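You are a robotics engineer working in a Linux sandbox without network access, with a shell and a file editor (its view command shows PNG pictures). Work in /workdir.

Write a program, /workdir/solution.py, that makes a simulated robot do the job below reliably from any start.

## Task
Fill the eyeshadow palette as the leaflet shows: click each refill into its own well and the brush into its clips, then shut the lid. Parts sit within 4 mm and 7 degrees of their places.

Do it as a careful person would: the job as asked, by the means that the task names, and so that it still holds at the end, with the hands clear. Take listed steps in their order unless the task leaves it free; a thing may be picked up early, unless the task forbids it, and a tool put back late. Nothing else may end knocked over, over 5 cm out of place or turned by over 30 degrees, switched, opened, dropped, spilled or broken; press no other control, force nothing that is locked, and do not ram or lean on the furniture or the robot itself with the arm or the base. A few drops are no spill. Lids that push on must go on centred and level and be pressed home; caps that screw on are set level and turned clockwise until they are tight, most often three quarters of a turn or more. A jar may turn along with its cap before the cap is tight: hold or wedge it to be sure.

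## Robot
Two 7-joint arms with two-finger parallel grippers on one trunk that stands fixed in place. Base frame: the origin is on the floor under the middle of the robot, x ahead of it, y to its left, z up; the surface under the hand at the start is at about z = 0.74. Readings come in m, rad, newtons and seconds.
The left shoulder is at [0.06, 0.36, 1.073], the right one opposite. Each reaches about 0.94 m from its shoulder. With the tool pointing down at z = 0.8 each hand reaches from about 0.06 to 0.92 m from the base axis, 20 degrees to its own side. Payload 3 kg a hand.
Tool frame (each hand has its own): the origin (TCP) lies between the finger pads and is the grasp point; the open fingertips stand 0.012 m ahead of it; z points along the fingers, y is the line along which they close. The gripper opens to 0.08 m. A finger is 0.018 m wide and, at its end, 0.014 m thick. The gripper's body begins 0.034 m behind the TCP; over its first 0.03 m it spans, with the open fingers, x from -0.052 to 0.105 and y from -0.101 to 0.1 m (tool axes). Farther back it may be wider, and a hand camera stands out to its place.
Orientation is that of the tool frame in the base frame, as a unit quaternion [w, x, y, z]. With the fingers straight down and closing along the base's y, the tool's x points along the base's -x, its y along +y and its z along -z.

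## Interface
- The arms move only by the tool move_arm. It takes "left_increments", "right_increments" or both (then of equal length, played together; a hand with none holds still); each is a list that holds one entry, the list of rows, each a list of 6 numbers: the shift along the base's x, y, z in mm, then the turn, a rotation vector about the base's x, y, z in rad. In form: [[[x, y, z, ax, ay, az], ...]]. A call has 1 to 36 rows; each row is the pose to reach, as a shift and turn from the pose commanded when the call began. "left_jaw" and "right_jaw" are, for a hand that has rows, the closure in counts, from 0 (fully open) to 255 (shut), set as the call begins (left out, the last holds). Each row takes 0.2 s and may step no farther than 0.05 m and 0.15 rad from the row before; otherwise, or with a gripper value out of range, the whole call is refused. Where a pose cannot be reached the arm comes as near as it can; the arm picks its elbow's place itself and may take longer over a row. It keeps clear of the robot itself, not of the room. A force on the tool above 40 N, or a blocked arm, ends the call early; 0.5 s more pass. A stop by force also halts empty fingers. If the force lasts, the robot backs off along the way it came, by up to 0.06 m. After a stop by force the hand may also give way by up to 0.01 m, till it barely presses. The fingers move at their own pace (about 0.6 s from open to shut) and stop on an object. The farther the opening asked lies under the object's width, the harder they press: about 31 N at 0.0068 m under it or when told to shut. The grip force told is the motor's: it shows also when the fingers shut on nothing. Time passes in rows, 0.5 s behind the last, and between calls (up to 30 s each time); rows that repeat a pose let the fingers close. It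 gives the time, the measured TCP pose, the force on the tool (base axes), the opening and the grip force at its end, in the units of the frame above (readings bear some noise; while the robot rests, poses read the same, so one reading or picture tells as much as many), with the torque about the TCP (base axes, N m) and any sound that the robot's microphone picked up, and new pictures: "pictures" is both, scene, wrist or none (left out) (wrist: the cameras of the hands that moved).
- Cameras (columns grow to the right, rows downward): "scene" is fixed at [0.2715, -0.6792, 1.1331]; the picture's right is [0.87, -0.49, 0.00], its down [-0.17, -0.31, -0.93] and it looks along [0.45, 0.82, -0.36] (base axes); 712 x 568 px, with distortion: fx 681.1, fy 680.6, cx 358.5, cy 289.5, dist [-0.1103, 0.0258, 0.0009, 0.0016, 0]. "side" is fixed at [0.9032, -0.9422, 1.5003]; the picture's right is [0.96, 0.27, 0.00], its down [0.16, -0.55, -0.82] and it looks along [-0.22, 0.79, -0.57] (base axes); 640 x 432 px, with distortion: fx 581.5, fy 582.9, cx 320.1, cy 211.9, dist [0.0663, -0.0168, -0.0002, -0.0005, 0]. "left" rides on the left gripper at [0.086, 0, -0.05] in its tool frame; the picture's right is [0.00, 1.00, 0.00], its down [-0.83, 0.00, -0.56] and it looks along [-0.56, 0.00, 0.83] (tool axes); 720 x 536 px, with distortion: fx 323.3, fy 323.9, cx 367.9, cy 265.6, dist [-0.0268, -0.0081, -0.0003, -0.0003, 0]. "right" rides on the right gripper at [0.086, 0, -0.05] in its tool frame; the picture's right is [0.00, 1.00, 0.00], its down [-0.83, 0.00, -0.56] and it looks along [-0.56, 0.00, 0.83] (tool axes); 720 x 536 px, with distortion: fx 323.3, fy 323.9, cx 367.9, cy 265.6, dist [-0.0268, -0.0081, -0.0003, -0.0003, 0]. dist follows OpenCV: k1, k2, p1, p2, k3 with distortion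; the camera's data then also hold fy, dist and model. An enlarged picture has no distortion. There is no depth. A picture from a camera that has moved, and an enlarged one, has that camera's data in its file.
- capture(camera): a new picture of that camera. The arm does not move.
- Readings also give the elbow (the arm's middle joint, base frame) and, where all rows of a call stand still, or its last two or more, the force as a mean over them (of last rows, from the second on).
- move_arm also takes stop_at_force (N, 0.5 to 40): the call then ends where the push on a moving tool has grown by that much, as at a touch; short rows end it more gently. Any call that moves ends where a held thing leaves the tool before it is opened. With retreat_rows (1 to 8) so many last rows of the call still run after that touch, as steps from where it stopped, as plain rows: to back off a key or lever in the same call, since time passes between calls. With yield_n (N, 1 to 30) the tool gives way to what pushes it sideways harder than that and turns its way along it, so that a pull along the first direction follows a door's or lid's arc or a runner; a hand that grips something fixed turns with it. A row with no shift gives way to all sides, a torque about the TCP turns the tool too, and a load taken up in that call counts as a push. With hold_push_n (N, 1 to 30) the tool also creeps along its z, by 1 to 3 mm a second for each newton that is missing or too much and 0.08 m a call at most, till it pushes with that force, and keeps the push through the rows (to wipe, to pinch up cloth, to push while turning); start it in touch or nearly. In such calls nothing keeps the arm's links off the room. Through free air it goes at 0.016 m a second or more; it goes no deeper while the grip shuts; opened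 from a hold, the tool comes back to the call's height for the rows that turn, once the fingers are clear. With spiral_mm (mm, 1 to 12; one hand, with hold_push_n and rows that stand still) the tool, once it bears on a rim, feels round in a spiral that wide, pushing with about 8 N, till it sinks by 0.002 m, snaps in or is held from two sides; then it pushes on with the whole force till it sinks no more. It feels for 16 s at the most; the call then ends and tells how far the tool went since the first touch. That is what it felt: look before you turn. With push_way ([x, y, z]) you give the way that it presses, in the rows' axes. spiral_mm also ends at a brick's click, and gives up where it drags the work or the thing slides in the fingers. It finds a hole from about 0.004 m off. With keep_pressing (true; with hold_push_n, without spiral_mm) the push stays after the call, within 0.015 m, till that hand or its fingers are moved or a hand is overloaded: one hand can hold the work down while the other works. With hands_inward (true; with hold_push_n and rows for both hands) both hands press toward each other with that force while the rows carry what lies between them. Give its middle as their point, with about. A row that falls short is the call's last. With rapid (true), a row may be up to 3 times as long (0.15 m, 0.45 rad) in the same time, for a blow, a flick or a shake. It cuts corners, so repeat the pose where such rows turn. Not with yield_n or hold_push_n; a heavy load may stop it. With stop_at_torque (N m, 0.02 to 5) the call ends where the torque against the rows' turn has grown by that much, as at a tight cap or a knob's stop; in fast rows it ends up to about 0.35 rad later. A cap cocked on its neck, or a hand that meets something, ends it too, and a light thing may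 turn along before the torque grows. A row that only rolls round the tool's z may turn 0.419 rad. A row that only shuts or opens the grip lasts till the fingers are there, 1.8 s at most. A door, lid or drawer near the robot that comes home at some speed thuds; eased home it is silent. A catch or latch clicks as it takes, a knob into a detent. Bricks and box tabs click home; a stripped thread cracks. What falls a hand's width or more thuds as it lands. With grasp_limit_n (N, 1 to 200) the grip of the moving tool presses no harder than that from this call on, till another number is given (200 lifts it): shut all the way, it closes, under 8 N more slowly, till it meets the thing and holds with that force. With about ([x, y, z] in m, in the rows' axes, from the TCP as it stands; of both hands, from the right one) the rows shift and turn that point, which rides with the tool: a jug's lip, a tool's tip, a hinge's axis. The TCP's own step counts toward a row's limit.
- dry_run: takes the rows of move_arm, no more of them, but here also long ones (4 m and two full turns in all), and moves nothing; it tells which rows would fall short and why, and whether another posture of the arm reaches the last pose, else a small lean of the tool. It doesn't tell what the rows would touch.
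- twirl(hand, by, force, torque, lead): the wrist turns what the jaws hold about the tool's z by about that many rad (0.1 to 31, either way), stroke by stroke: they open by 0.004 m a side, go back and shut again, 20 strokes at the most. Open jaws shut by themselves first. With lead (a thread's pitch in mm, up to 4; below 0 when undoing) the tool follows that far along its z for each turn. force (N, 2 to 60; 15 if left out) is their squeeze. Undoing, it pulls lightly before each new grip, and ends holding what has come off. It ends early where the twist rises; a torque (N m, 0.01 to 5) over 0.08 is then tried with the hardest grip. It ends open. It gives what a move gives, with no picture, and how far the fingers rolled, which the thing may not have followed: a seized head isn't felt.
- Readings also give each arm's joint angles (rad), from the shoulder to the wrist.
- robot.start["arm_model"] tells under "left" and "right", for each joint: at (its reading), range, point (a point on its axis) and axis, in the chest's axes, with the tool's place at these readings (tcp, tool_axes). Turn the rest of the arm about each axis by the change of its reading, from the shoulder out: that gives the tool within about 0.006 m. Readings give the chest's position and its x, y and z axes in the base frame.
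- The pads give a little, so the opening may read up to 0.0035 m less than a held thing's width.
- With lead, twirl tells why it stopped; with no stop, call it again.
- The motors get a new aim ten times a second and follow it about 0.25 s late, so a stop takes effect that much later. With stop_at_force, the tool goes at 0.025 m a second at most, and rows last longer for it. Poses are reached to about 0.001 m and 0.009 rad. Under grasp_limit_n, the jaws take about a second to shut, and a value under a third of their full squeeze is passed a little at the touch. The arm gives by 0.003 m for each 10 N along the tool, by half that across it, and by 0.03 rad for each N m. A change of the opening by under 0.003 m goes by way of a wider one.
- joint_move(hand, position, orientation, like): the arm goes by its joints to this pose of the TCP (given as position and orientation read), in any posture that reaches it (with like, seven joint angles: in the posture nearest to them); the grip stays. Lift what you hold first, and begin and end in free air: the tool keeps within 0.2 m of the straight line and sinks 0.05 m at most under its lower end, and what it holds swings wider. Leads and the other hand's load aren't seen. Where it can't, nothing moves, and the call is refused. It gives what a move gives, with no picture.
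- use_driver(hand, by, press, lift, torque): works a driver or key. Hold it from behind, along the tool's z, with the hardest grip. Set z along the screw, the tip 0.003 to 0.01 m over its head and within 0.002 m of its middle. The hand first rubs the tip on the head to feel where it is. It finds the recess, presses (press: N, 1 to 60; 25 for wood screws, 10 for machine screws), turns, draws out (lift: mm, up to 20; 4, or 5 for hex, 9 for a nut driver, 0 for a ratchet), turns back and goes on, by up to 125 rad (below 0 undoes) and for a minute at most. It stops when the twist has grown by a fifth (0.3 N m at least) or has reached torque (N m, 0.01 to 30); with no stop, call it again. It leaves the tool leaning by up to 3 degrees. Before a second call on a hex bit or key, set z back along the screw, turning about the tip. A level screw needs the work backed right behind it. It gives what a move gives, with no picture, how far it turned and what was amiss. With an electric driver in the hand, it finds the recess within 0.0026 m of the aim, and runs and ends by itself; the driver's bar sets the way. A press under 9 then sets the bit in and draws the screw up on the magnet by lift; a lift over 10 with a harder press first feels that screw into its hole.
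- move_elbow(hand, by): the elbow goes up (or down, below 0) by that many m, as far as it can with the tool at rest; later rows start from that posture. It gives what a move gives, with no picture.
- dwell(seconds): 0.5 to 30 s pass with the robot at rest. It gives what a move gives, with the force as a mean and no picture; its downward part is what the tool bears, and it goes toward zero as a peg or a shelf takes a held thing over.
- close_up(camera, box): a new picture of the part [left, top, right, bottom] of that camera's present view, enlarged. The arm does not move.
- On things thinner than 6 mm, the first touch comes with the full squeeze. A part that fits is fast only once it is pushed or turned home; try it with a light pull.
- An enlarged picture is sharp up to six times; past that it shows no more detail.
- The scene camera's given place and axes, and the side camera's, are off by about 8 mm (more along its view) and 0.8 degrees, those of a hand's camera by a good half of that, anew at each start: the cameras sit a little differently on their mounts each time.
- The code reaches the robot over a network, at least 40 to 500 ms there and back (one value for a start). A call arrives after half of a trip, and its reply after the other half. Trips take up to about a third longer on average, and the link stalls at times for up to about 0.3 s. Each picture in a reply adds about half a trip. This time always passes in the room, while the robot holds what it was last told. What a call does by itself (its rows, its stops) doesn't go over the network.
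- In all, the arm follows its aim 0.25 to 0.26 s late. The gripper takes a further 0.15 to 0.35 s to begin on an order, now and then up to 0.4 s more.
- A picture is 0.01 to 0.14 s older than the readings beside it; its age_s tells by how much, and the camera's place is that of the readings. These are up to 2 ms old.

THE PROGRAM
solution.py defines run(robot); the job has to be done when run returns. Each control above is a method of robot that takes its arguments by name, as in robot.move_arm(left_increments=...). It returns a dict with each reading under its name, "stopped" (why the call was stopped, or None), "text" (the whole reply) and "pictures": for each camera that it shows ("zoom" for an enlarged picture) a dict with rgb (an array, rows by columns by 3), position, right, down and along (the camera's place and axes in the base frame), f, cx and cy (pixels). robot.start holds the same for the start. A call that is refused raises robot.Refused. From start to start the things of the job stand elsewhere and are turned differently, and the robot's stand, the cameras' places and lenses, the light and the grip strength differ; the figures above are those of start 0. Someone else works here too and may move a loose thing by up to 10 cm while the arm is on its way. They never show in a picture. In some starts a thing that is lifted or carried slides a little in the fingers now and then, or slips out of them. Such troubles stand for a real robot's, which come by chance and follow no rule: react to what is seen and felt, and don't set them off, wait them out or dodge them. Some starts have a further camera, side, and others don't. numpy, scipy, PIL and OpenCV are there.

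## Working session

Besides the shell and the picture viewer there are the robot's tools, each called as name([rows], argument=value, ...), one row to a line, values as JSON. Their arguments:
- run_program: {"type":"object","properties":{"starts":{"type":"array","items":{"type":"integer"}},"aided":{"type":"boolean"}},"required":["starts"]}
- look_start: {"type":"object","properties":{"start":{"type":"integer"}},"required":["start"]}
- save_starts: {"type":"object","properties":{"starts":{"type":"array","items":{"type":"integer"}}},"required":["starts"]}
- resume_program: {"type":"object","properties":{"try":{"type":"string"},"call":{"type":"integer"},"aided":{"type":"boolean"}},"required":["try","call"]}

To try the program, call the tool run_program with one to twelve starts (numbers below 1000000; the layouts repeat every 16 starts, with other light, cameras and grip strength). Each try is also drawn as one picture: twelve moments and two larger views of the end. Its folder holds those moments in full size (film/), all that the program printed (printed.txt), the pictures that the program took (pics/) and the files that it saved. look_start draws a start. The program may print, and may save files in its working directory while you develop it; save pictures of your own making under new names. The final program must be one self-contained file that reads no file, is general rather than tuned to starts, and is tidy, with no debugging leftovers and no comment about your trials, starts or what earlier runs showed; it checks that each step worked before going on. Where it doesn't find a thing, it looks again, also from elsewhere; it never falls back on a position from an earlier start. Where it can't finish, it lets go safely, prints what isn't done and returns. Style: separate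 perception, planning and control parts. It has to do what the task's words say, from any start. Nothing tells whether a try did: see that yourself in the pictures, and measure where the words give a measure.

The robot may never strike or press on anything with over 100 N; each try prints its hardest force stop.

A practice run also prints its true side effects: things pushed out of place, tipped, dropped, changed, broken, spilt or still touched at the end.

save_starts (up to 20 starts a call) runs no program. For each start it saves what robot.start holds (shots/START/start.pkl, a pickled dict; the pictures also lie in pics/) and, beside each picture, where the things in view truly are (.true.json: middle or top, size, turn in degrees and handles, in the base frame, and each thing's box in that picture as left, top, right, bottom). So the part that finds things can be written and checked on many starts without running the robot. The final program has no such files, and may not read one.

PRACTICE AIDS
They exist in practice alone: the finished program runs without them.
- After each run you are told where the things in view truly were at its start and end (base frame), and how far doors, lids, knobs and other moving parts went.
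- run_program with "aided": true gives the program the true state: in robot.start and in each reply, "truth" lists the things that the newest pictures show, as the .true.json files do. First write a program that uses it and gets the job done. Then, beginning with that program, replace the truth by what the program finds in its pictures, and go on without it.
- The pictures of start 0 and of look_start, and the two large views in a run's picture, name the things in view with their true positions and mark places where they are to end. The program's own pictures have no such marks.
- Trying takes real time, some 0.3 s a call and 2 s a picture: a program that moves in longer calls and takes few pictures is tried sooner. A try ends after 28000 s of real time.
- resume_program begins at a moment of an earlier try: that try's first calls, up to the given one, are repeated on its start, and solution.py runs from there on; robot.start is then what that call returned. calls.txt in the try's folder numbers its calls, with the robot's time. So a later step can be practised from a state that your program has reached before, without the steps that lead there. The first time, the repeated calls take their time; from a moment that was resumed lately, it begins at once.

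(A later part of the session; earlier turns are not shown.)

```bash
cd /workdir; cat src/2_planning.py
```

```text
# ======================================================================================
# Planning.  A stance is x, y, z of the TCP, the tool's lean from upright (a level rotation
# vector) and its yaw, which counts whole turns as the wrist does.  A grip is the pose of
# a part in the tool's frame.
# ======================================================================================

HANDS = ("left", "right")
SHOULDERS = {"left": np.array([0.06, 0.36, 1.073]), "right": np.array([0.06, -0.36, 1.073])}
WRIST_MIDDLE, WRIST_PLAY = {"left": -np.pi / 4, "right": np.pi / 4}, 2.74
UPPER_ARM, FOREARM, LONGEST_STRETCH = 0.3266, 0.3928, 0.708
DOWNWARD = np.diag([-1.0, 1.0, -1.0, 1.0])
MARGINS = np.array([0.8] * 2 + [2] * 2 + [5] * len(HAND_BOXES) + [10]) * MM   # tips, shanks, hand, forearm
AMPLE = 12 * MM
BACK_OFF = 34 * MM

Option = namedtuple("Option", "cost hand grip stance opening")
Transfer = namedtuple("Transfer", "pick place")          # place is None where the part goes to its seat


class World:
    """What is known of the things on the table."""

    def __init__(self):
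        self.table, self.wall = TABLE_HEIGHT, NEAREST_WALL
        self.case = self.leaflet = None
        self.lid_angle = LID_OPEN
        self.boards = []
        self.loose = {}
        self.seated = []

    def seat(self, name):
        return self.case @ seat_of(name)

    def tall_things(self):
        boxes = [] if self.leaflet is None else leaflet_boxes(self.leaflet)
        return boxes + ([] if self.case is None or self.lid_angle is None else [lid_box(self.case, self.lid_angle)])

    def low_things(self, without=None):
        parts = {**self.loose, **{name: self.seat(name) for name in self.seated}}
        return (self.boards + ([] if self.case is None else case_boxes(self.case))
                + [Box(pose, part_box(name).half) for name, pose in parts.items() if name != without])

    def things(self, without=None):
        return self.tall_things() + self.low_things(without)

    def obstacles(self, without=None):
        """The things and the room: the table, the wall on its left, the wall and the shelf behind it."""
        corner = shift(0.8 if self.leaflet is None else self.leaflet[0, 3], self.wall, self.table)
        spans = [((-700, 400), (-1500, 0), (-100, 0)), ((-1100, 400), (0, 100), (0, 1000)),
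                 ((210, 400), (-1500, 0), (0, 1000)), ((30, 400), (-1500, 0), (600, 1000))]
        return self.things(without) + [box(*span, corner) for span in spans]


# ---- stances, reach and clearance ----------------------------------------------------

def tools_at(stances):
    stances = np.atleast_2d(stances)
    lean = Rotation.from_rotvec(np.c_[stances[:, 3:5], np.zeros(len(stances))])
    tools = np.tile(np.eye(4), (len(stances), 1, 1))
    tools[:, :3, :3] = (lean * Rotation.from_rotvec(np.outer(stances[:, 5], UP))).as_matrix()
    tools[:, :3, 3] = stances[:, :3]
    return tools @ DOWNWARD


def bearing(hand, points):
    away = np.asarray(points)[..., :2] - SHOULDERS[hand][:2]
    return np.arctan2(away[..., 1], away[..., 0])


def stances_of(hand, tools):
    tools = np.reshape(tools, (-1, 4, 4))
    lean = unit(np.cross(UP, -tools[:, :3, 2])) * np.arccos(np.clip(-tools[:, 2, 2:3], -1, 1))
    ahead = Rotation.from_rotvec(-lean).apply(-tools[:, :3, 0])
    middle = bearing(hand, tools[:, :3, 3]) + WRIST_MIDDLE[hand]
    return np.c_[tools[:, :3, 3], lean[:, :2], middle + wrapped(np.arctan2(ahead[:, 1], ahead[:, 0]) - middle)]


def backed(stances, distance=BACK_OFF):
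    """The stances drawn back, half along the fingers and half upward."""
    away = unit(UP - tools_at(stances)[:, :3, 2]) * distance
    return np.reshape(np.atleast_2d(stances) + np.c_[away, 0 * away], np.shape(stances))


def arm_at(hand, tools):
    """How much the arm has to spare (m) at these poses of the tool, and the poses of its forearm."""
    fingers = tools[:, :3, 2]
    flange = tools[:, :3, 3] - 0.207 * fingers - SHOULDERS[hand]
    outward = unit(flange - fingers * (flange * fingers).sum(1, keepdims=True))
    wrist = flange - 0.088 * outward
    roll = np.arctan2(-(outward * tools[:, :3, 1]).sum(1), -(outward * tools[:, :3, 0]).sum(1))
    stretch = length(wrist)
    spare = np.minimum(LONGEST_STRETCH - stretch, 0.1 * (WRIST_PLAY - np.abs(wrapped(roll - WRIST_MIDDLE[hand]))))
    across = unit(np.cross(UP, wrist))
    at_wrist = np.arccos(np.clip((stretch ** 2 + FOREARM ** 2 - UPPER_ARM ** 2) / (2 * stretch * FOREARM), -1, 1))
    to_elbow = Rotation.from_rotvec(across * at_wrist[:, None]).apply(-unit(wrist))
    forearms = np.tile(np.eye(4), (len(tools), 1, 1))
    forearms[:, :3] = np.stack([to_elbow, across, np.cross(to_elbow, across),
                                SHOULDERS[hand] + wrist + 0.15 * to_elbow], 2)
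    return spare, forearms


def gaps(poses, halves, obstacles):
    """For boxes at poses[i, j] with halves[j], the gap to the nearest obstacle, up to twice AMPLE."""
    result = np.full(poses.shape[:2], 2 * AMPLE)
    extents = (np.abs(poses[..., :3, :3]) @ halves[..., None])[..., 0] + 2 * AMPLE
    for pose, half in obstacles:
        near = (np.abs(poses[..., :3, 3] - pose[:3, 3]) < extents + np.abs(pose[:3, :3]) @ half).all(-1)
        if near.any():
            found = separation(poses[near], halves[near.nonzero()[1]], pose[None].repeat(near.sum(), 0), half[None])
            result[near] = np.minimum(result[near], found)
    return result


def slack(hand, stances, opening, obstacles, held=None):
    """How much room (m) is left beyond the margins at each stance, and how much reach."""
    tools = tools_at(stances)
    spare, forearms = arm_at(hand, tools)
    boxes = finger_boxes(opening) + HAND_BOXES
    poses, halves = [tools @ b.pose for b in boxes] + [forearms], [b.half for b in boxes] + [(0.2, 0.1, 0.055)]
    margins = MARGINS
    if held is not None:
        poses, halves, margins = poses + [tools @ held.pose], halves + [held.half], np.r_[margins, 2 * MM]
    room = np.full(len(tools), -1.0)
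    if (spare >= 0).any():
        room[spare >= 0] = (gaps(np.stack(poses, 1)[spare >= 0], np.array(halves), obstacles) - margins).min(1)
    return room, spare


def strain(room, spare):
    """The cost of being close to an obstacle or to the end of the arm's reach."""
    cost = 0.25 * np.clip(1 - room / 0.003, 0, 1) + 0.3 * np.clip(1 - spare / 0.025, 0, 1)
    return np.where((room >= 0) & (spare >= 0), cost, np.inf)


def approach_strain(hand, stances, opening, obstacles):
    """strain at the stances, or infinity where the hand can't come to them from BACK_OFF."""
    cost = strain(*slack(hand, stances, opening, obstacles))
    for distance in (BACK_OFF, BACK_OFF / 2):
        free = np.isfinite(cost)
        if free.any():
            cost[free] += 0.3 * strain(*slack(hand, backed(stances[free], distance), opening, obstacles))
    return cost


# ---- paths ---------------------------------------------------------------------------

def effort(a, b):
    return length(b[..., :3] - a[..., :3]) + 0.1 * length(b[..., 3:] - a[..., 3:])


def densified(stances, step=0.008):
    pieces = [np.linspace(a, b, int(effort(a, b) / step) + 2) for a, b in zip(stances, stances[1:])]
    return np.concatenate(pieces)


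def detours(hand, start, goal):
    """Lists of stances that may lead from one stance to another."""
    def raised(stance, height, pull=0.0):
        inward = unit((SHOULDERS[hand] - stance[:3]) * [1, 1, 0]) * pull
        return np.r_[stance[:2] + inward[:2], max(stance[2], height), stance[3:]]

    yield [start, goal]
    low = max(start[2], goal[2])
    for height in {low, low + 0.015, max(low, 0.85), max(low, 0.9), max(low, 0.96), max(low, 1.08)}:
        for pull_start, pull_goal in itertools.product((0, 0.06, 0.14), repeat=2):
            yield [start, raised(start, height, pull_start), raised(goal, height, pull_goal), goal]
    for way, distance, turned in itertools.product(np.arange(8) * np.pi / 4, (0.08, 0.16, 0.25), (0, 1)):
        via = np.r_[goal[:2] + distance * np.array([np.cos(way), np.sin(way)]), low + 0.004,
                    start[3:] + turned * (goal - start)[3:]]
        if via[0] > 0.38:
            yield [start, raised(start, low), via, goal]
            yield [start, raised(start, low), via, np.r_[via[:3], goal[3:]], goal]


def plan_path(hand, start, goal, opening, obstacles, held=None):
    """A free path as a list of stances; a part is carried as low as it can be.  None if there is none."""
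    def cost(path):
        path = np.array(path)
        return effort(path[:-1], path[1:]).sum() + 0.01 * len(path) + (held is not None) * 4 * path[:, 2].max()

    ends = np.array([start, goal])
    room_at_ends, spare_at_ends = slack(hand, ends, opening, obstacles, held)
    for path in sorted(detours(hand, start, goal), key=cost):
        stances = densified(path)
        room, spare = slack(hand, stances, opening, obstacles, held)
        from_ends = effort(stances[:, None], ends)
        if ((room >= np.minimum(0.6 * AMPLE, (room_at_ends - MM + 0.12 * from_ends).min(1))).all()
                and (spare >= np.minimum(0, (spare_at_ends - MM + 0.05 * from_ends).min(1))).all()):
            return [b for a, b in zip(path, path[1:]) if effort(a, b) > 1e-6]
    return None


# ---- looking -------------------------------------------------------------------------

EYE = np.array([0.086, 0, -0.05])


def viewing_stance(hand, point, distance, swing, pitch, roll=0.0, aside=0.0):
    """The stance from which the hand's camera has a point in view, ahead of the fingers."""
    axes = turn(z=bearing(hand, point) + swing) @ turn(y=pitch) @ turn(x=roll) @ DOWNWARD
    sight = unit(np.array([-0.56, aside, 0.83])) * distance
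    return stances_of(hand, shift(*point) @ axes @ shift(*-(EYE + sight)))[0]


def eyes_at(stances):
    return (tools_at(stances) @ np.r_[EYE, 1])[:, :3]


def plan_calibration(world, hand):
    """Stances that show the case from sides as different as the arm allows."""
    chosen = []
    for swing, pitch, roll, aside in ((0, -0.4, 0, 0), (1.1, 0.1, 0.3, 0.35), (0.5, 0.45, 0, 0),
                                      (-0.5, 0.4, -0.25, 0.3), (-1.1, 0, -0.3, -0.35), (-0.2, -0.15, 0.35, -0.4)):
        stances = np.array([viewing_stance(hand, origin(world.case), distance, swing * share, pitch * share - outward,
                                           roll * share, aside)
                            for share in (1, 0.6) for outward in (0, 0.2, 0.4) for distance in (0.2, 0.24, 0.29, 0.34)])
        room, spare = slack(hand, stances, 0.08, grown(world.obstacles(), 0.02))
        chosen += list(stances[(room >= 0) & (spare >= 0) & (stances[:, 2] > world.table + 0.09)][:1])
    return chosen


def plan_look(world, point, stances_now, busy, other_eye=None):
    """The hand and stance for a close, slanting look at a point; from another side than other_eye, if given."""
    best = (np.inf, None, None)
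    settings = np.array(list(itertools.product((0.17, 0.22, 0.3), np.arange(-3, 3.1, 0.5), (0.15, -0.1, -0.35))))
    for hand in stances_now:
        stances = np.array([viewing_stance(hand, point, *setting) for setting in settings])
        room, spare = slack(hand, stances, 0.08, grown(world.obstacles(), 0.015))
        eyes = eyes_at(stances)
        cost = (strain(room, spare) + 3 * settings[:, 0] + np.abs(settings[:, 2] + 0.1) + 0.4 * (hand != busy)
                + 0.6 * effort(stances, stances_now[hand]))
        around = point + CORNERS * [0.02, 0.02, 0]
        cost += [2 * blocked(eye, around, world.tall_things()).mean() for eye in eyes]
        if other_eye is not None:
            cost += 4 * np.clip(0.7 - angle_between(eyes - point, other_eye - point), 0, 1)
        if cost.min() < best[0]:
            best = cost.min(), hand, stances[cost.argmin()]
    return best[1:]


# ---- picking and placing -------------------------------------------------------------

def grips_for(name):
    """The grips to try on a part, each with a cost: upright, deep and central ones are best."""
    brush = name == BRUSH
    depths = (4, 3, 2) if brush else (9, 7, 5.5, 4.2)
    grips = []
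    for pitch, depth, offset in itertools.product(np.arange(-32, 41, 8) * DEG, depths, (0, -11, 11, -23, 23) if brush else (0,)):
        tip = (0 if brush else REFILL_HALF[2]) - (depth - 7.5 * abs(np.sin(pitch))) * MM
        tool = shift(offset * MM, 0, tip) @ turn(y=pitch) @ DOWNWARD @ shift(z=-FINGERTIP)
        grips.append((inverse(tool), 1.2 * abs(pitch) + 0.02 * abs(offset) + 1.6 / depth))
    return grips


def likenesses(name):
    """The turns that leave a part as it is, each with a cost."""
    if name == BRUSH:
        return [(turn(z=flip) @ turn(x=roll * DEG), 0.02 * abs(roll)) for flip in (0, np.pi) for roll in (0, -8, 8, -16, 16)]
    return [(turn(z=k * np.pi / 2), 0) for k in range(4)]


def options(world, name, hand, poses, grips, openings, near=None, keep_yaw=False):
    """For each grip, the cheapest way for the hand to have the part at one of the poses, as an Option.
    The poses, the grips and the openings come in pairs with their costs; a yaw like that of the stance
    `near` is preferred, or even kept."""
    ends = [(pose @ like, cost + extra) for pose, cost in poses for like, extra in likenesses(name)]
    tools = np.array([pose for pose, _ in ends]) @ np.array([inverse(grip) for grip, _ in grips])[:, None]
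    stances = stances_of(hand, tools)
    base = np.add.outer([cost for _, cost in grips], [cost for _, cost in ends])
    turning = 0 if near is None else np.abs(stances[:, 5] - near[5])
    base = base + (0.5 * length(stances[:, 3:5]) + 0.02 * turning + np.where(keep_yaw & (turning > 0.6), np.inf, 0)).reshape(base.shape)
    costs = np.array([base + extra + approach_strain(hand, stances, opening, world.obstacles(name)).reshape(base.shape)
                      for opening, extra in openings])
    found = []
    for index, (grip, _) in enumerate(grips):
        wide, end = np.unravel_index(costs[:, index].argmin(), costs[:, index].shape)
        found.append(Option(costs[wide, index, end], hand, grip, stances[index * len(ends) + end], openings[wide][0]))
    return found


def width_of(name):
    return 2 * part_box(name).half[1]


def pick_options(world, name, hand, pose, grips, **yaw):
    """Ways to take a part up with grips that all meet it equally askew."""
    askew = np.abs(grips[0][0][1, 0])
    square = np.sqrt(1 - askew ** 2)
    width = (width_of(name) + 18 * MM * askew) / square if name == BRUSH else width_of(name) * (square + askew)
    return options(world, name, hand, [(pose, 0)], grips, [(width + 10 * MM, 0), (width + 5 * MM, 0.2)], **yaw)


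def seat_options(world, name, hand, grips, drops=(0, 1, 2, 3.5), **yaw):
    """Ways to let a part go over its seat: as low as the fingers can come beside its neighbours."""
    lowest = 4.5 * MM if name == BRUSH else WELL_DEPTH + 0.3 * MM
    poses = [(shift(z=lowest + drop * MM) @ world.seat(name), 0.1 * drop) for drop in drops]
    return options(world, name, hand, poses, [(grip, 0) for grip in grips], [(width_of(name) + 5 * MM, 0)], **yaw)


def free_spots(world, name, near):
    """Poses on the bare table, nearest first, where a part can be laid down and taken up again."""
    half = part_box(name).half
    places = [(x, y) for x in np.arange(0.42, 0.76, 0.03) for y in np.arange(-0.3, 0.42, 0.03)]
    poses = np.array([shift(x, y, world.table + half[2]) for x, y in places])
    room = gaps(poses[:, None], np.array([[half[0] + 0.022] * 2 + [0.05]]), world.things(name))[:, 0]
    return sorted(poses[room > 0], key=lambda pose: length(origin(pose) - near))


def rest_option(world, name, hand, grip, near, then=None):
    """A way to lay a gripped part down on the table; where a hand can take it up with a grip, if
    `then` names such pairs."""
    yaws = np.arange(0, 180 if name == BRUSH else 90, 15) * DEG
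    for spot in free_spots(world, name, near)[::2]:
        poses = [spot @ turn(z=yaw) for yaw in yaws]
        for pose in poses if then else [None]:
            laid = [(shift(z=0.5 * MM) @ each, 0) for each in (poses if pose is None else [pose])]
            place = options(world, name, hand, laid, [(grip, 0)], [(width_of(name) + 8 * MM, 0)])[0]
            if place.cost < 0.45 and (not then or any(
                    pick_options(world, name, taker, pose, [(next_grip, 0)])[0].cost < 0.45 for taker, next_grip in then)):
                return place
    return None


def plan_transfer(world, name, busy, shunned=()):
    """The next pick and place of a loose part: to its seat if one grip serves both ends well,
    otherwise to a spot from which one does.  None if no hand can take it up."""
    grips = grips_for(name)
    picks, places = [], []
    for hand in HANDS:
        places += seat_options(world, name, hand, [grip for grip, _ in grips])
        near = min(places[-len(grips):], key=lambda place: place.cost).stance
        picks += pick_options(world, name, hand, world.loose[name], grips, near=near)
    pick_costs = np.array([pick.cost + 0.1 * (pick.hand != busy)
                           + 0.6 * sum(hand == pick.hand and effort(stance, pick.stance) < 0.02 for hand, stance in shunned)
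                           for pick in picks])
    place_costs = np.array([place.cost for place in places])
    final_costs = place_costs + [cost for _, cost in grips] * len(HANDS)
    if not np.isfinite(pick_costs.min() + final_costs.min()):
        return None
    direct = pick_costs + place_costs
    if direct.min() > pick_costs.min() + final_costs.min() + 0.3:
        then = [(places[i].hand, places[i].grip) for i in final_costs.argsort()[:6] if final_costs[i] < final_costs.min() + 0.25]
        for index in pick_costs.argsort()[:3]:
            pick = picks[index]
            between = (origin(world.loose[name]) + origin(world.case)) / 2
            place = np.isfinite(pick.cost) and rest_option(world, name, pick.hand, pick.grip, between, then)
            if place:
                return Transfer(pick, place)
    return Transfer(picks[direct.argmin()], None) if np.isfinite(direct.min()) else None


def plan_press(world, name, pose, stances_now, busy):
    """The way to set the shut fingertips on the middle of a part's top."""
    top = part_box(name).half[2]
    grips = [(inverse(shift(-7.5 * MM * np.sign(pitch) * -np.cos(pitch), 0, top + MM + 9 * MM * abs(np.sin(pitch)))
                      @ turn(y=pitch) @ DOWNWARD @ shift(z=-FINGERTIP)), abs(pitch))
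             for pitch in np.arange(-32, 41, 8) * DEG]
    found = [option for hand in HANDS for option in options(world, name, hand, [(pose, 0)], grips, [(0, 0)], stances_now[hand])]
    return min(found, key=lambda option: option.cost + 0.3 * (option.hand != busy))


# ---- the lid -------------------------------------------------------------------------

LID_ANGLES = np.r_[np.arange(LID_OPEN / DEG + 7, 4, -3), 3, 0] * DEG


def lid_sweep(world, hand, axes, aside):
    """The stances at which shut fingertips, held with these axes, just touch the outside of the lid
    at each of LID_ANGLES.  They start deep behind its edge and slide toward it, so as not to jam."""
    lids = np.array([lid_frame(world.case, angle) for angle in LID_ANGLES])
    overhang = np.clip(-lids[:, :3, 2] @ -axes[:3, 2], 0, 1)
    tips = np.c_[14 * MM * np.sqrt(1 - overhang ** 2) - LID_LENGTH, 0 * overhang + aside, 0 * overhang + LID_THICKNESS]
    tools = np.tile(axes @ shift(z=-FINGERTIP), (len(lids), 1, 1))
    tools[:, :3, 3] += (lids[:, :3, :3] @ tips[..., None])[..., 0] + lids[:, :3, 3]
    lid_boxes = [lid_box(world.case, angle) for angle in LID_ANGLES]
    poses, halves = np.array([b.pose for b in lid_boxes]), np.array([b.half for b in lid_boxes])
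    for step in 0.02 * 0.5 ** np.arange(9):
        gap = np.min([separation(tools @ b.pose, np.tile(b.half, (len(lids), 1)), poses, halves) for b in finger_boxes(0)], 0)
        tools[:, :3, 3] -= np.sign(gap)[:, None] * step * lids[:, :3, 2]
    body = np.min([separation(tools @ b.pose, np.tile(b.half, (len(lids), 1)), poses, halves) for b in HAND_BOXES], 0)
    return stances_of(hand, tools), body.min() - 5 * MM


def plan_lid(world, busy):
    """Ways to push the lid shut, as a hand and its stances at LID_ANGLES; best first."""
    obstacles = [b for b in world.obstacles() if not np.allclose(b.pose, lid_box(world.case, world.lid_angle).pose)]
    plans = []
    for hand, quarter, lean, aside in itertools.product(HANDS, range(4), np.arange(0, 31, 10) * DEG, (0, -0.03, 0.03)):
        way = bearing(hand, origin(world.case))
        axes = turn(lean * np.sin(way), -lean * np.cos(way)) @ turn(z=yaw_of(world.case) + quarter * np.pi / 2) @ DOWNWARD
        stances, room_at_lid = lid_sweep(world, hand, axes, aside)
        room, spare = slack(hand, np.vstack([stances, backed(stances[0])]), 0.0, obstacles)
        cost = strain(min(room.min(), room_at_lid), spare.min()) + lean + 5 * abs(aside) + 0.1 * (quarter % 2) + 0.1 * (hand != busy)
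        if np.isfinite(cost) and np.ptp(stances[:, 5]) < 1:
            plans.append((cost, hand, stances))
    return [plan[1:] for plan in sorted(plans, key=lambda plan: plan[0])]
```

```bash
cd /workdir; cat src/3_control.py; cat dev/dbg.py
```

```text
# ======================================================================================
# Control.  Stances become rows of move_arm, and what comes back is checked.
# ======================================================================================

WIDEST = 0.08
FAST, CARRYING, SLOW, CREEPING, PRESSING = 40 * MM, 22 * MM, 6 * MM, 2 * MM, 0.5 * MM    # per row


class Setback(Exception):
    """A step did not go as planned."""


class Link:
    """The robot, with its latest readings and the sounds that it has heard."""

    def __init__(self, robot):
        self.robot, self.readings, self.sounds = robot, robot.start, []

    def call(self, control, **arguments):
        try:
            reply = getattr(self.robot, control)(**arguments)
        except self.robot.Refused as refusal:
            raise Setback(f"the robot refused {control}: {refusal}") from None
        if "left_position" in reply:
            self.readings = reply
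        self.sounds += [line for line in reply["text"].splitlines() if line.startswith("heard")]
        return reply

    def heard(self, *words):
        return any(word in sound for sound in self.sounds for word in words)


class Arm:
    """One arm with its gripper and camera."""

    def __init__(self, link, hand):
        self.link, self.hand, self.camera = link, hand, Camera()
        self.whole_view = self.camera_in_tool = None

    @property
    def tool(self):
        w, x, y, z = self.link.readings[self.hand + "_orientation"]
        return frame(self.link.readings[self.hand + "_position"], Rotation.from_quat([x, y, z, w]).as_matrix())

    @property
    def stance(self):
        return stances_of(self.hand, self.tool)[0]

    @property
    def opening(self):
        return self.link.readings[self.hand + "_grip_width"]

    def holds(self, name):
        squeezing = self.link.readings[self.hand + "_gripper_force"] > 5
        return squeezing and self.opening > 0.7 * width_of(name)

    def play(self, tools, opening=None, stop_at_force=None):
        """One call through these poses of the tool; tells why it was stopped, if it was."""
        now = self.tool
        rows = [[*(tool[:3, 3] - now[:3, 3]) / MM, *rotation_vector(tool[:3, :3] @ now[:3, :3].T)] for tool in tools]
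        arguments = {self.hand + "_increments": [np.array(rows).tolist()]}
        if opening is not None:
            arguments[self.hand + "_jaw"] = round(255 * float(np.clip(1 - opening / WIDEST, 0, 1)))
        if stop_at_force is not None:
            arguments["stop_at_force"] = stop_at_force
        return self.link.call("move_arm", **arguments)["stopped"]

    def move(self, goal, pace, opening=None, stop_at_force=None):
        """Straight to a stance, easing in and out; tells whether it got there without such a touch."""
        start = self.stance
        rows = 1.5 * max(length(goal[:3] - start[:3]) / pace, length(goal[3:] - start[3:]) / min(0.11, 8 * pace))
        pieces = int(rows / 30) + 1
        times = np.linspace(0, 1, int(rows / pieces) + 3)[1:]
        for piece in range(pieces):
            shares = (piece + 3 * times ** 2 - 2 * times ** 3) / pieces
            stopped = self.play(tools_at(start + np.outer(shares, goal - start)), opening, stop_at_force)
            if stopped and stop_at_force:
                return False
            if stopped:
                raise Setback(f"the {self.hand} arm was stopped: {stopped}")
        if effort(self.stance, goal) > 8 * MM:
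            raise Setback(f"the {self.hand} arm fell short")
        return True

    @property
    def swivel(self):
        """How far the elbow has drifted round, out of the upright plane that the plans assume."""
        return abs(self.link.readings[self.hand + "_joint angles"][2])

    def untwist(self):
        """Brings the elbow back into that plane; for a hand that is parked."""
        readings, way = self.link.readings, abs(bearing(self.hand, origin(self.tool)))
        _, shoulder, _, elbow, _, wrist, _ = readings[self.hand + "_joint angles"]
        self.link.call("joint_move", hand=self.hand, position=list(readings[self.hand + "_position"]),
                       orientation=list(readings[self.hand + "_orientation"]),
                       like=[float(angle) for angle in (-way, shoulder, 0, elbow, 0, wrist, -way)])

    def set_fingers(self, opening):
        self.play([self.tool] * 2, opening)

    def press(self, direction, travel, force):
        """Creeps along a direction until it meets this force; tells whether it did."""
        steps = np.arange(1, min(int(travel / PRESSING), 36) + 1) * PRESSING
        return bool(self.play([shift(*direction * step) @ self.tool for step in steps], stop_at_force=force))

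    def view_of(self, picture, allowance):
        boxes = grown(finger_boxes(self.opening) + HAND_BOXES[:1], allowance)
        return View(picture, self.camera, placed(self.tool, boxes))

    def look(self):
        self.whole_view = self.view_of(self.link.call("capture", camera=self.hand)["pictures"][self.hand], 5 * MM)
        self.camera_in_tool = inverse(self.tool) @ self.whole_view.told
        return self.whole_view

    def look_at(self, point, radius):
        """An enlarged picture of what lies within a radius of a point."""
        if self.whole_view is None:
            self.look()
        seen = apply(inverse(self.tool @ self.camera_in_tool @ self.camera.mount), point)
        size = np.array(self.whole_view.raw.shape[1::-1])
        half = size / 2 * np.clip(2 * radius * self.whole_view.lens[0, 0] / max(seen[2], 0.02) / size[1], 1 / 6, 0.95)
        middle = np.clip(self.whole_view.pixels(seen), half, size - half)
        part = [int(value) for value in (*(middle - half), *(middle + half))]
        return self.view_of(self.link.call("close_up", camera=self.hand, box=part)["pictures"]["zoom"], MM)


# ---- development hooks
import pickle, traceback
np.set_printoptions(precision=2, suppress=True, linewidth=170)
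DBG = dict(n=0, job=None, truth={})
import builtins
def print(*a):
    with open('log.txt', 'a') as f: builtins.print(*a, file=f)
    if str(a[0]).startswith(('not done', 'the palette')): builtins.print(*a)
def _wrap(cls, name, after=None, before=None):
    orig = getattr(cls, name)
    def f(self, *a, **k):
        if before: before(self, *a, **k)
        r = orig(self, *a, **k)
        if after: after(self, r, *a, **k)
        return r
    setattr(cls, name, f)
def _call(link, reply, control, **k):
    DBG['n'] += 1
    for t in reply.get('truth') or []: DBG['truth'][t['name'].replace(' eyeshadow refill', '').replace('eyeshadow ', '')] = t
    extra = [l for l in reply['text'].split('\n') if l.startswith('heard') or 'short' in l or 'note' in l]
    if reply.get('stopped') and 'as much as was asked' not in reply['stopped'] or extra: print('   call', DBG['n'], control, str(reply.get('stopped'))[:100].replace('the force on the tool changed by as much as was asked','F'), [e[:100] for e in extra])
    for cam, pic in (reply.get('pictures') or {}).items():
        j = DBG['job']; w = j.world
        info = {k2: v for k2, v in pic.items() if k2 != 'rgb'}; info['png'] = cv2.imencode('.png', pic['rgb'])[1]
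        pickle.dump(dict(pic=info, hand=k['camera'], reading={a: b for a, b in link.readings.items() if a not in ('pictures', 'arm_model')}, truth=dict(DBG['truth']),
                         cams={h: (a.camera.mount, a.camera.white) for h, a in j.arms.items()}, held=j.held,
                         world=dict(table=w.table, wall=w.wall, case=w.case, leaflet=w.leaflet, boards=[tuple(b) for b in w.boards], loose=dict(w.loose), seated=list(w.seated))),
                    open(f"v{DBG['n']:03d}.pkl", 'wb'))
_wrap(Link, 'call', _call)
def _init(self, r, *a): DBG['job'] = self
_wrap(Job, '__init__', _init)
def _p(T): return 'None' if T is None else f"{(origin(T)*1000).round(1)} tilt {np.degrees(angle_between(T[:3,2],UP)):.1f} yaw {np.degrees(yaw_of(T)):.0f}"
_wrap(Job, 'examine', lambda s, r, n, spots: print(' examine', DBG['n'], n, len(spots), _p(s.world.loose.get(n)), DBG['truth'].get(n, {}).get('centre', '')))
_wrap(Job, 'calibrate_cameras', lambda s, r: print(' calib', _p(s.world.case), round(s.world.wall, 2), [(a.camera.mount[:3, 3] * 1000).round(1) for a in s.arms.values()]))
def _g(grip): g = inverse(grip); return f"grip{(grip[:3,3]*1000).round(1)} p{np.degrees(np.arcsin(-g[0,2] if abs(g[0,0])>abs(g[1,0]) else -g[1,2])):.1f}"
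_wrap(Job, 'pick', lambda s, r, n, o: print('  held w', s.arm.opening, _p(s.world.loose[n])), lambda s, n, o: print(' pick', DBG['n'], n, o.hand, _g(o.grip), o.stance, round(o.cost, 2)))
def _aim(s, o, n, near):
    miss = inverse(tools_at(o.stance)[0] @ o.grip) @ s.arm.tool @ o.grip
    print('  aim', DBG['n'], _g(o.grip), 'miss', (miss[:3, 3] * 1000).round(2), np.degrees(rotation_vector(miss[:3, :3])).round(1), 'drop', round(((tools_at(o.stance)[0] @ o.grip)[2, 3] - s.world.seat(n)[2, 3]) * 1000, 1))
_wrap(Job, 'aim_at_seat', _aim)
_wrap(Job, 'click_home', None, lambda s, n: print('  before press', (np.array(s.offset_from_seat(n, s.world.loose[n])) * [1000, 1000, 57.3]).round(2)))
_wrap(Arm, 'press', lambda s, r, *a: print('  press', r, s.stance[2].round(4), s.link.readings[s.hand + '_force']))
_wrap(Job, 'lay_down', None, lambda s, o: print(' lay', DBG['n'], o.stance))
_wrap(Arm, 'untwist', lambda s, r: s.swivel > .15 and print('   untwisted', s.hand, np.array(s.link.readings[s.hand + '_joint angles'])))
_wrap(Job, 'shut_lid', None, lambda s, a: print(' lid', DBG['n'], [(h, st[0], st[-1][:3]) for h, st in plan_lid(s.world, s.busy)[:1]]))
```

```bash
cd /workdir; cat src/4_job.py
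```

```text
# ======================================================================================
# The job.
# ======================================================================================

PARKED = {"left": np.array([0.36, 0.42, 1.05, 0, 0, 0]), "right": np.array([0.36, -0.42, 1.05, 0, 0, 0])}
SURVEYS = [{"left": [(0.55, 0.27, 1.12, 0, 0.2, 0), (0.66, 0.33, 1.08, 0, -0.05, 0)],
            "right": [(0.55, -0.17, 1.12, 0, 0.2, 0), (0.66, -0.22, 1.08, 0, -0.05, 0)]},
           {"left": [(0.66, 0.42, 1.06, 0.15, 0.1, -0.8), (0.62, 0.1, 1.06, 0, 0.35, -0.3)],
            "right": [(0.66, -0.35, 1.06, -0.15, 0.1, 0.8), (0.68, -0.05, 1.06, 0, 0.1, 0.2)]}]
ATTEMPTS = 6


class Job:
    def __init__(self, robot):
        self.link = Link(robot)
        self.arms = {hand: Arm(self.link, hand) for hand in HANDS}
        self.world = World()
        self.busy = None            # the hand that works; the other one is parked
        self.held = None            # the name of the part in the busy hand, and its grip
        self.unsure = set()         # parts that may not lie where the world has them

    @property
    def arm(self):
        return self.arms[self.busy]

    def stances(self):
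        return {hand: arm.stance for hand, arm in self.arms.items()}

    # ---- getting about ---------------------------------------------------------------

    def park(self, hand):
        self.busy = hand
        if effort(self.arm.stance, PARKED[hand]) > 0.02:
            self.travel(PARKED[hand], WIDEST)
        if self.arm.swivel > 0.3:
            self.arm.untwist()

    def use(self, hand):
        """Makes a hand the busy one, after parking the other."""
        self.park(HANDS[1 - HANDS.index(hand)])
        if self.arms[hand].swivel > 0.45:
            self.park(hand)
        self.busy = hand

    def travel(self, goal, opening=None):
        """Takes the busy hand to a stance by a free path, and its fingers to an opening."""
        name, grip = self.held or (None, None)
        held = Box(grip, part_box(name).half) if name else None
        obstacles = self.world.obstacles(name)
        if opening is not None and slack(self.busy, self.arm.stance, opening, obstacles)[0][0] < 0:
            self.arm.move(backed(self.arm.stance, 0.02), SLOW)
        path = plan_path(self.busy, self.arm.stance, goal, max(self.arm.opening, opening or 0), obstacles, held)
        if path is None:
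            raise Setback(f"no free path for the {self.busy} hand")
        for stance in path:
            self.arm.move(stance, CARRYING if name else FAST, opening)
            if name and not self.arm.holds(name):
                raise Setback(f"the {name} slipped out of the fingers")
        if opening is not None and abs(self.arm.opening - opening) > 2 * MM:
            self.arm.set_fingers(opening)

    def descend(self, stance):
        """The last stretch to a stance; tells whether nothing was felt in the way."""
        self.arm.move(backed(stance, BACK_OFF / 2), SLOW)
        return self.arm.move(stance, CREEPING * 1.5, stop_at_force=7)

    def back_off(self):
        self.arm.move(backed(self.arm.stance), SLOW)

    # ---- finding things --------------------------------------------------------------

    def survey(self, round_):
        """Whole views of the table from both hands; from other places in every other round."""
        views = []
        for hand in sorted(HANDS, key=lambda hand: hand != self.busy):
            self.use(hand)
            for stance in SURVEYS[round_ % len(SURVEYS)][hand]:
                self.travel(np.array(stance), WIDEST)
                views.append(self.arm.look())
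        return views

    def find_case(self, views):
        world = self.world
        for spot in spot_case(Overview(views, world.table, grown(world.tall_things(), 0.012))):
            self.use("left" if spot[1, 3] > 0 else "right")
            self.travel(viewing_stance(self.busy, origin(spot), 0.34, 0, -0.1), WIDEST)
            case, agreeing = orient_case(self.arm.look_at(origin(spot), 0.11), spot, world.seated)
            if agreeing > 0.65:
                return case
        return None

    def calibrate_cameras(self):
        cases = []
        for hand in sorted(HANDS, key=lambda hand: hand != self.busy):
            self.use(hand)
            views = []
            for stance in plan_calibration(self.world, hand):
                self.travel(stance, WIDEST)
                views.append(self.arm.look_at(origin(self.world.case), 0.1))
            case, agreeing = calibrate(views, self.world.case) if len(views) > 2 else (None, 0)
            if agreeing <= 0.6:
                raise Setback(f"the {hand} camera could not be calibrated on the case")
            cases.append(case)
        self.world.case = frame((origin(cases[0]) + origin(cases[1])) / 2, cases[1][:3, :3])
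        self.world.table = self.world.case[2, 3] - CASE_HEIGHT

    def overview_of(self, views):
        leaflet = [] if self.world.leaflet is None else leaflet_boxes(self.world.leaflet)
        return Overview(views, self.world.table, grown(leaflet, 6 * MM))

    def explore(self, round_):
        """Finds the leaflet, the case, the boards and the parts."""
        world = self.world
        views = self.survey(round_)
        world.case, world.wall = None, find_wall(Overview(views, world.table))
        world.leaflet = find_leaflet(Overview(views, world.table))
        world.case = self.find_case(views)
        if world.case is None:
            raise Setback("the case was not found")
        self.calibrate_cameras()
        world.leaflet = find_leaflet(Overview(views, world.table))
        overview = self.overview_of(views)
        world.boards = find_boards(overview)
        spots = {name: self.spots_of(overview, name) for name in PARTS}
        for name in sorted(PARTS, key=lambda name: spots[name][0][1, 3] if spots[name] else 0, reverse=self.busy == "left"):
            self.examine(name, spots[name])

    @staticmethod
    def spots_of(overview, name):
        return spot_brush(overview) if name == BRUSH else spot_refill(overview, name)

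    def close_view(self, point, radius, other_eye=None):
        hand, stance = plan_look(self.world, point, self.stances(), self.busy, other_eye)
        if hand is None:
            raise Setback("no hand can get a look")
        self.use(hand)
        self.travel(stance, WIDEST)
        return self.arm.look_at(point, radius)

    def examine(self, name, spots):
        """Looks closely at the spots in turn until the part's pose is found; tells whether it was."""
        self.world.loose.pop(name, None)
        for spot in spots:
            view = self.close_view(origin(spot), 0.075 if name == BRUSH else 0.045)
            if name == BRUSH:
                guess = brush_guess(view, spot)
                pose = fit_brush([view, self.close_view(origin(guess), 0.065, origin(view.pose))], guess)
            else:
                pose = fit_refill(view, name, spot, self.world.low_things(name))
            if pose is not None and 2 * MM < pose[2, 3] - self.world.table < 45 * MM:
                self.world.loose[name] = pose
                self.unsure.discard(name)
                return True
        return False

    def locate(self, name, round_):
        """Makes sure where a part lies: where it was last, or else anywhere on the table."""
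        if name in self.world.loose and (name not in self.unsure or self.examine(name, [self.world.loose[name]])):
            return
        if not self.examine(name, self.spots_of(self.overview_of(self.survey(round_)), name)):
            raise Setback(f"the {name} was not found")

    def measure(self, name, near, radius=0.04):
        """The pose of a part close to the fingers, and the view that shows it."""
        view = self.arm.look_at(origin(near), max(radius, 0.055) if name == BRUSH else radius)
        if name == BRUSH:
            return fit_brush([view], near), view
        return fit_refill(view, name, near, self.world.low_things(name)), view

    # ---- moving a part ---------------------------------------------------------------

    def pick(self, name, option):
        """Takes a part up, after one more look at it from just above."""
        self.use(option.hand)
        self.travel(backed(option.stance), option.opening)
        self.unsure.add(name)
        pose, _ = self.measure(name, self.world.loose[name])
        if pose is None:
            del self.world.loose[name]
            raise Setback(f"the {name} is no longer where it was")
        self.world.loose[name] = pose
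        final = pick_options(self.world, name, option.hand, pose, [(option.grip, 0)], near=option.stance, keep_yaw=True)[0]
        if not np.isfinite(final.cost) or effort(final.stance, option.stance) > 0.02:
            raise Setback(f"the {name} lies otherwise than expected")
        if abs(final.opening - option.opening) > 2 * MM:
            self.arm.set_fingers(final.opening)
        if not self.descend(final.stance) and effort(self.arm.stance, final.stance) > 2 * MM:
            raise Setback(f"the fingers met something on the way to the {name}")
        self.held = name, option.grip
        self.arm.set_fingers(0)
        self.back_off()
        if not self.arm.holds(name):
            raise Setback(f"the fingers missed the {name}")

    def let_go(self, opening):
        name, grip = self.held
        self.world.loose[name] = self.arm.tool @ grip
        self.arm.set_fingers(max(opening, self.arm.opening + 5 * MM))
        self.held = None
        self.back_off()

    def lay_down(self, option):
        self.travel(backed(option.stance))
        self.descend(option.stance)
        self.let_go(option.opening)

    def aim_at_seat(self, name, near):
        """Measures the held part and the case in one picture; gives the way to let go, from there."""
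        world = self.world
        pose, view = self.measure(name, self.arm.tool @ self.held[1], 0.055)
        if pose is None or abs((inverse(self.arm.tool) @ pose)[1, 3]) > 3 * MM:
            raise Setback(f"the {name} is not seen between the fingers")
        self.held = name, inverse(self.arm.tool) @ pose
        case, agreeing = fit_case([view], world.case, world.seated, [Box(pose, part_box(name).half + MM)])
        if agreeing < 0.5:
            self.unsure.add("case")
            raise Setback("the case is no longer where it was")
        world.case = case
        option = seat_options(world, name, self.busy, [self.held[1]], np.arange(0, 5, 0.5), near=near, keep_yaw=True)[0]
        if not np.isfinite(option.cost) or effort(option.stance, near) > 0.06:
            raise Setback(f"the {name} sits too badly in the fingers")
        return option

    def set_in(self, name):
        """Carries the held part to its seat, lines it up by sight and lets it go."""
        option = seat_options(self.world, name, self.busy, [self.held[1]], near=self.arm.stance)[0]
        self.travel(option.stance + np.r_[0, 0, 0.02, 0, 0, 0])
        option = self.aim_at_seat(name, option.stance)
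        self.arm.move(option.stance + np.r_[0, 0, 0.008, 0, 0, 0], SLOW)
        for _ in range(6):
            self.arm.move(option.stance, CREEPING)
            option = self.aim_at_seat(name, option.stance)
            miss = inverse(tools_at(option.stance)[0] @ option.grip) @ self.arm.tool @ option.grip
            if length(miss[:2, 3] * [0.3 if name == BRUSH else 1, 1]) < 0.7 * MM and abs(yaw_of(miss)) < DEG and miss[2, 3] < MM:
                break
        self.link.sounds.clear()
        self.let_go(option.opening)

    def offset_from_seat(self, name, pose):
        """How far a part lies beside and above its seat, and how far it is turned from it."""
        miss = inverse(self.world.seat(name)) @ pose
        turned = np.arccos(min(1, abs(miss[0, 0]))) if name == BRUSH else max(abs(wrapped(yaw_of(miss), np.pi / 2)), angle_between(miss[:3, 2], UP))
        return length(miss[:2, 3]), miss[2, 3], turned

    def lies_in_seat(self, name):
        beside, above, turned = self.offset_from_seat(name, self.world.loose[name])
        return beside < 3 * MM and above < 7 * MM and turned < 12 * DEG

    def click_home(self, name):
        """Presses a part that lies in its seat until it snaps, and sees that it is down."""
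        option = plan_press(self.world, name, self.world.loose[name], self.stances(), self.busy)
        if not np.isfinite(option.cost):
            raise Setback(f"no hand can press the {name}")
        self.use(option.hand)
        self.travel(backed(option.stance, 0.015), 0)
        self.unsure.add(name)
        self.arm.move(option.stance + np.r_[0, 0, MM, 0, 0, 0], SLOW)
        for force in (4, 8):
            self.arm.press(-UP, 0.014, force)
            if self.link.heard("snap", "click"):
                break
        self.back_off()
        if not self.link.heard("snap", "click"):
            raise Setback(f"the {name} did not snap in")
        del self.world.loose[name]
        self.world.seated.append(name)

    def fill(self, name, attempt, shunned):
        """One try at getting a part from where it lies into its seat."""
        self.locate(name, attempt)
        if not self.lies_in_seat(name):
            transfer = plan_transfer(self.world, name, self.busy, shunned)
            if transfer is None:
                raise Setback(f"no hand can take up the {name}")
            shunned.append((transfer.pick.hand, transfer.pick.stance))
            self.pick(name, transfer.pick)
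            if transfer.place is not None:
                self.lay_down(transfer.place)
                return
            self.set_in(name)
            pose, _ = self.measure(name, self.world.seat(name))
            if pose is None:
                raise Setback(f"the {name} is not seen in its seat")
            self.world.loose[name] = pose
        if self.lies_in_seat(name):
            self.click_home(name)

    # ---- the lid ---------------------------------------------------------------------

    def shut_lid(self, attempt):
        plans = plan_lid(self.world, self.busy)
        if not plans:
            raise Setback("no hand can get behind the lid")
        hand, stances = plans[attempt // 2 % len(plans)]
        self.use(hand)
        self.travel(backed(stances[0]), 0)
        if not self.descend(stances[0]):
            raise Setback("the fingers met something on the way behind the lid")
        self.link.sounds.clear()
        for stretch in np.array_split(stances[1:-1], 3):
            if self.arm.play(tools_at(stretch), stop_at_force=12):
                raise Setback("the lid does not give way")
        for force in (5, 10):
            self.arm.press(-UP, 0.014, force)
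            if self.link.heard("snap", "click"):
                break
        down = self.arm.stance[2] < stances[-1][2] + 2 * MM
        self.back_off()
        if not (down and self.link.heard("snap", "click")):
            raise Setback("the lid did not click shut")
        self.world.lid_angle = 0.0

    # ---- the whole -------------------------------------------------------------------

    def recover(self):
        """After a setback: the hand comes clear, and what it still holds is laid down."""
        if self.held and self.arm.holds(self.held[0]):
            self.back_off()
            option = rest_option(self.world, self.held[0], self.busy, self.held[1], origin(self.arm.tool))
            if option is not None:
                self.lay_down(option)
        elif self.held:
            self.world.loose.pop(self.held[0], None)
            self.held = None
        if self.busy and self.arm.stance[2] < self.world.table + 0.05:
            self.back_off()

    def persist(self, step, done):
        """Repeats a step, with the number of the attempt, until it is done."""
        troubled = False
        for attempt in range(ATTEMPTS):
            try:
                if troubled:
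                    self.recover()
                troubled = False
                step(attempt)
            except Setback as setback:
                print(f"setback: {setback}")
                troubled = True
            if done():
                return True
        return False

    def do(self):
        """Does the steps in their order; gives those that are not done."""
        world = self.world
        steps = [("finding the things", self.explore, lambda: bool(world.loose))]
        steps += [(name, lambda attempt, name=name, shunned=[]: self.fill(name, attempt, shunned),
                   lambda name=name: name in world.seated) for name in PARTS]
        steps += [("shutting the lid", self.shut_lid, lambda: world.lid_angle == 0)]
        for index, (title, step, done) in enumerate(steps):
            if not self.persist(step, done):
                return [title for title, _, _ in steps[index:]]
            print(f"done: {title}")
        return []

    def finish(self):
        self.recover()
        self.park(self.busy)


def run(robot):
    job = Job(robot)
    left_over = job.do()
    try:
        job.finish()
    except Setback as setback:
        print(f"setback: {setback}")
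    print("not done: " + ", ".join(left_over) if left_over else "the palette is filled and shut")
```

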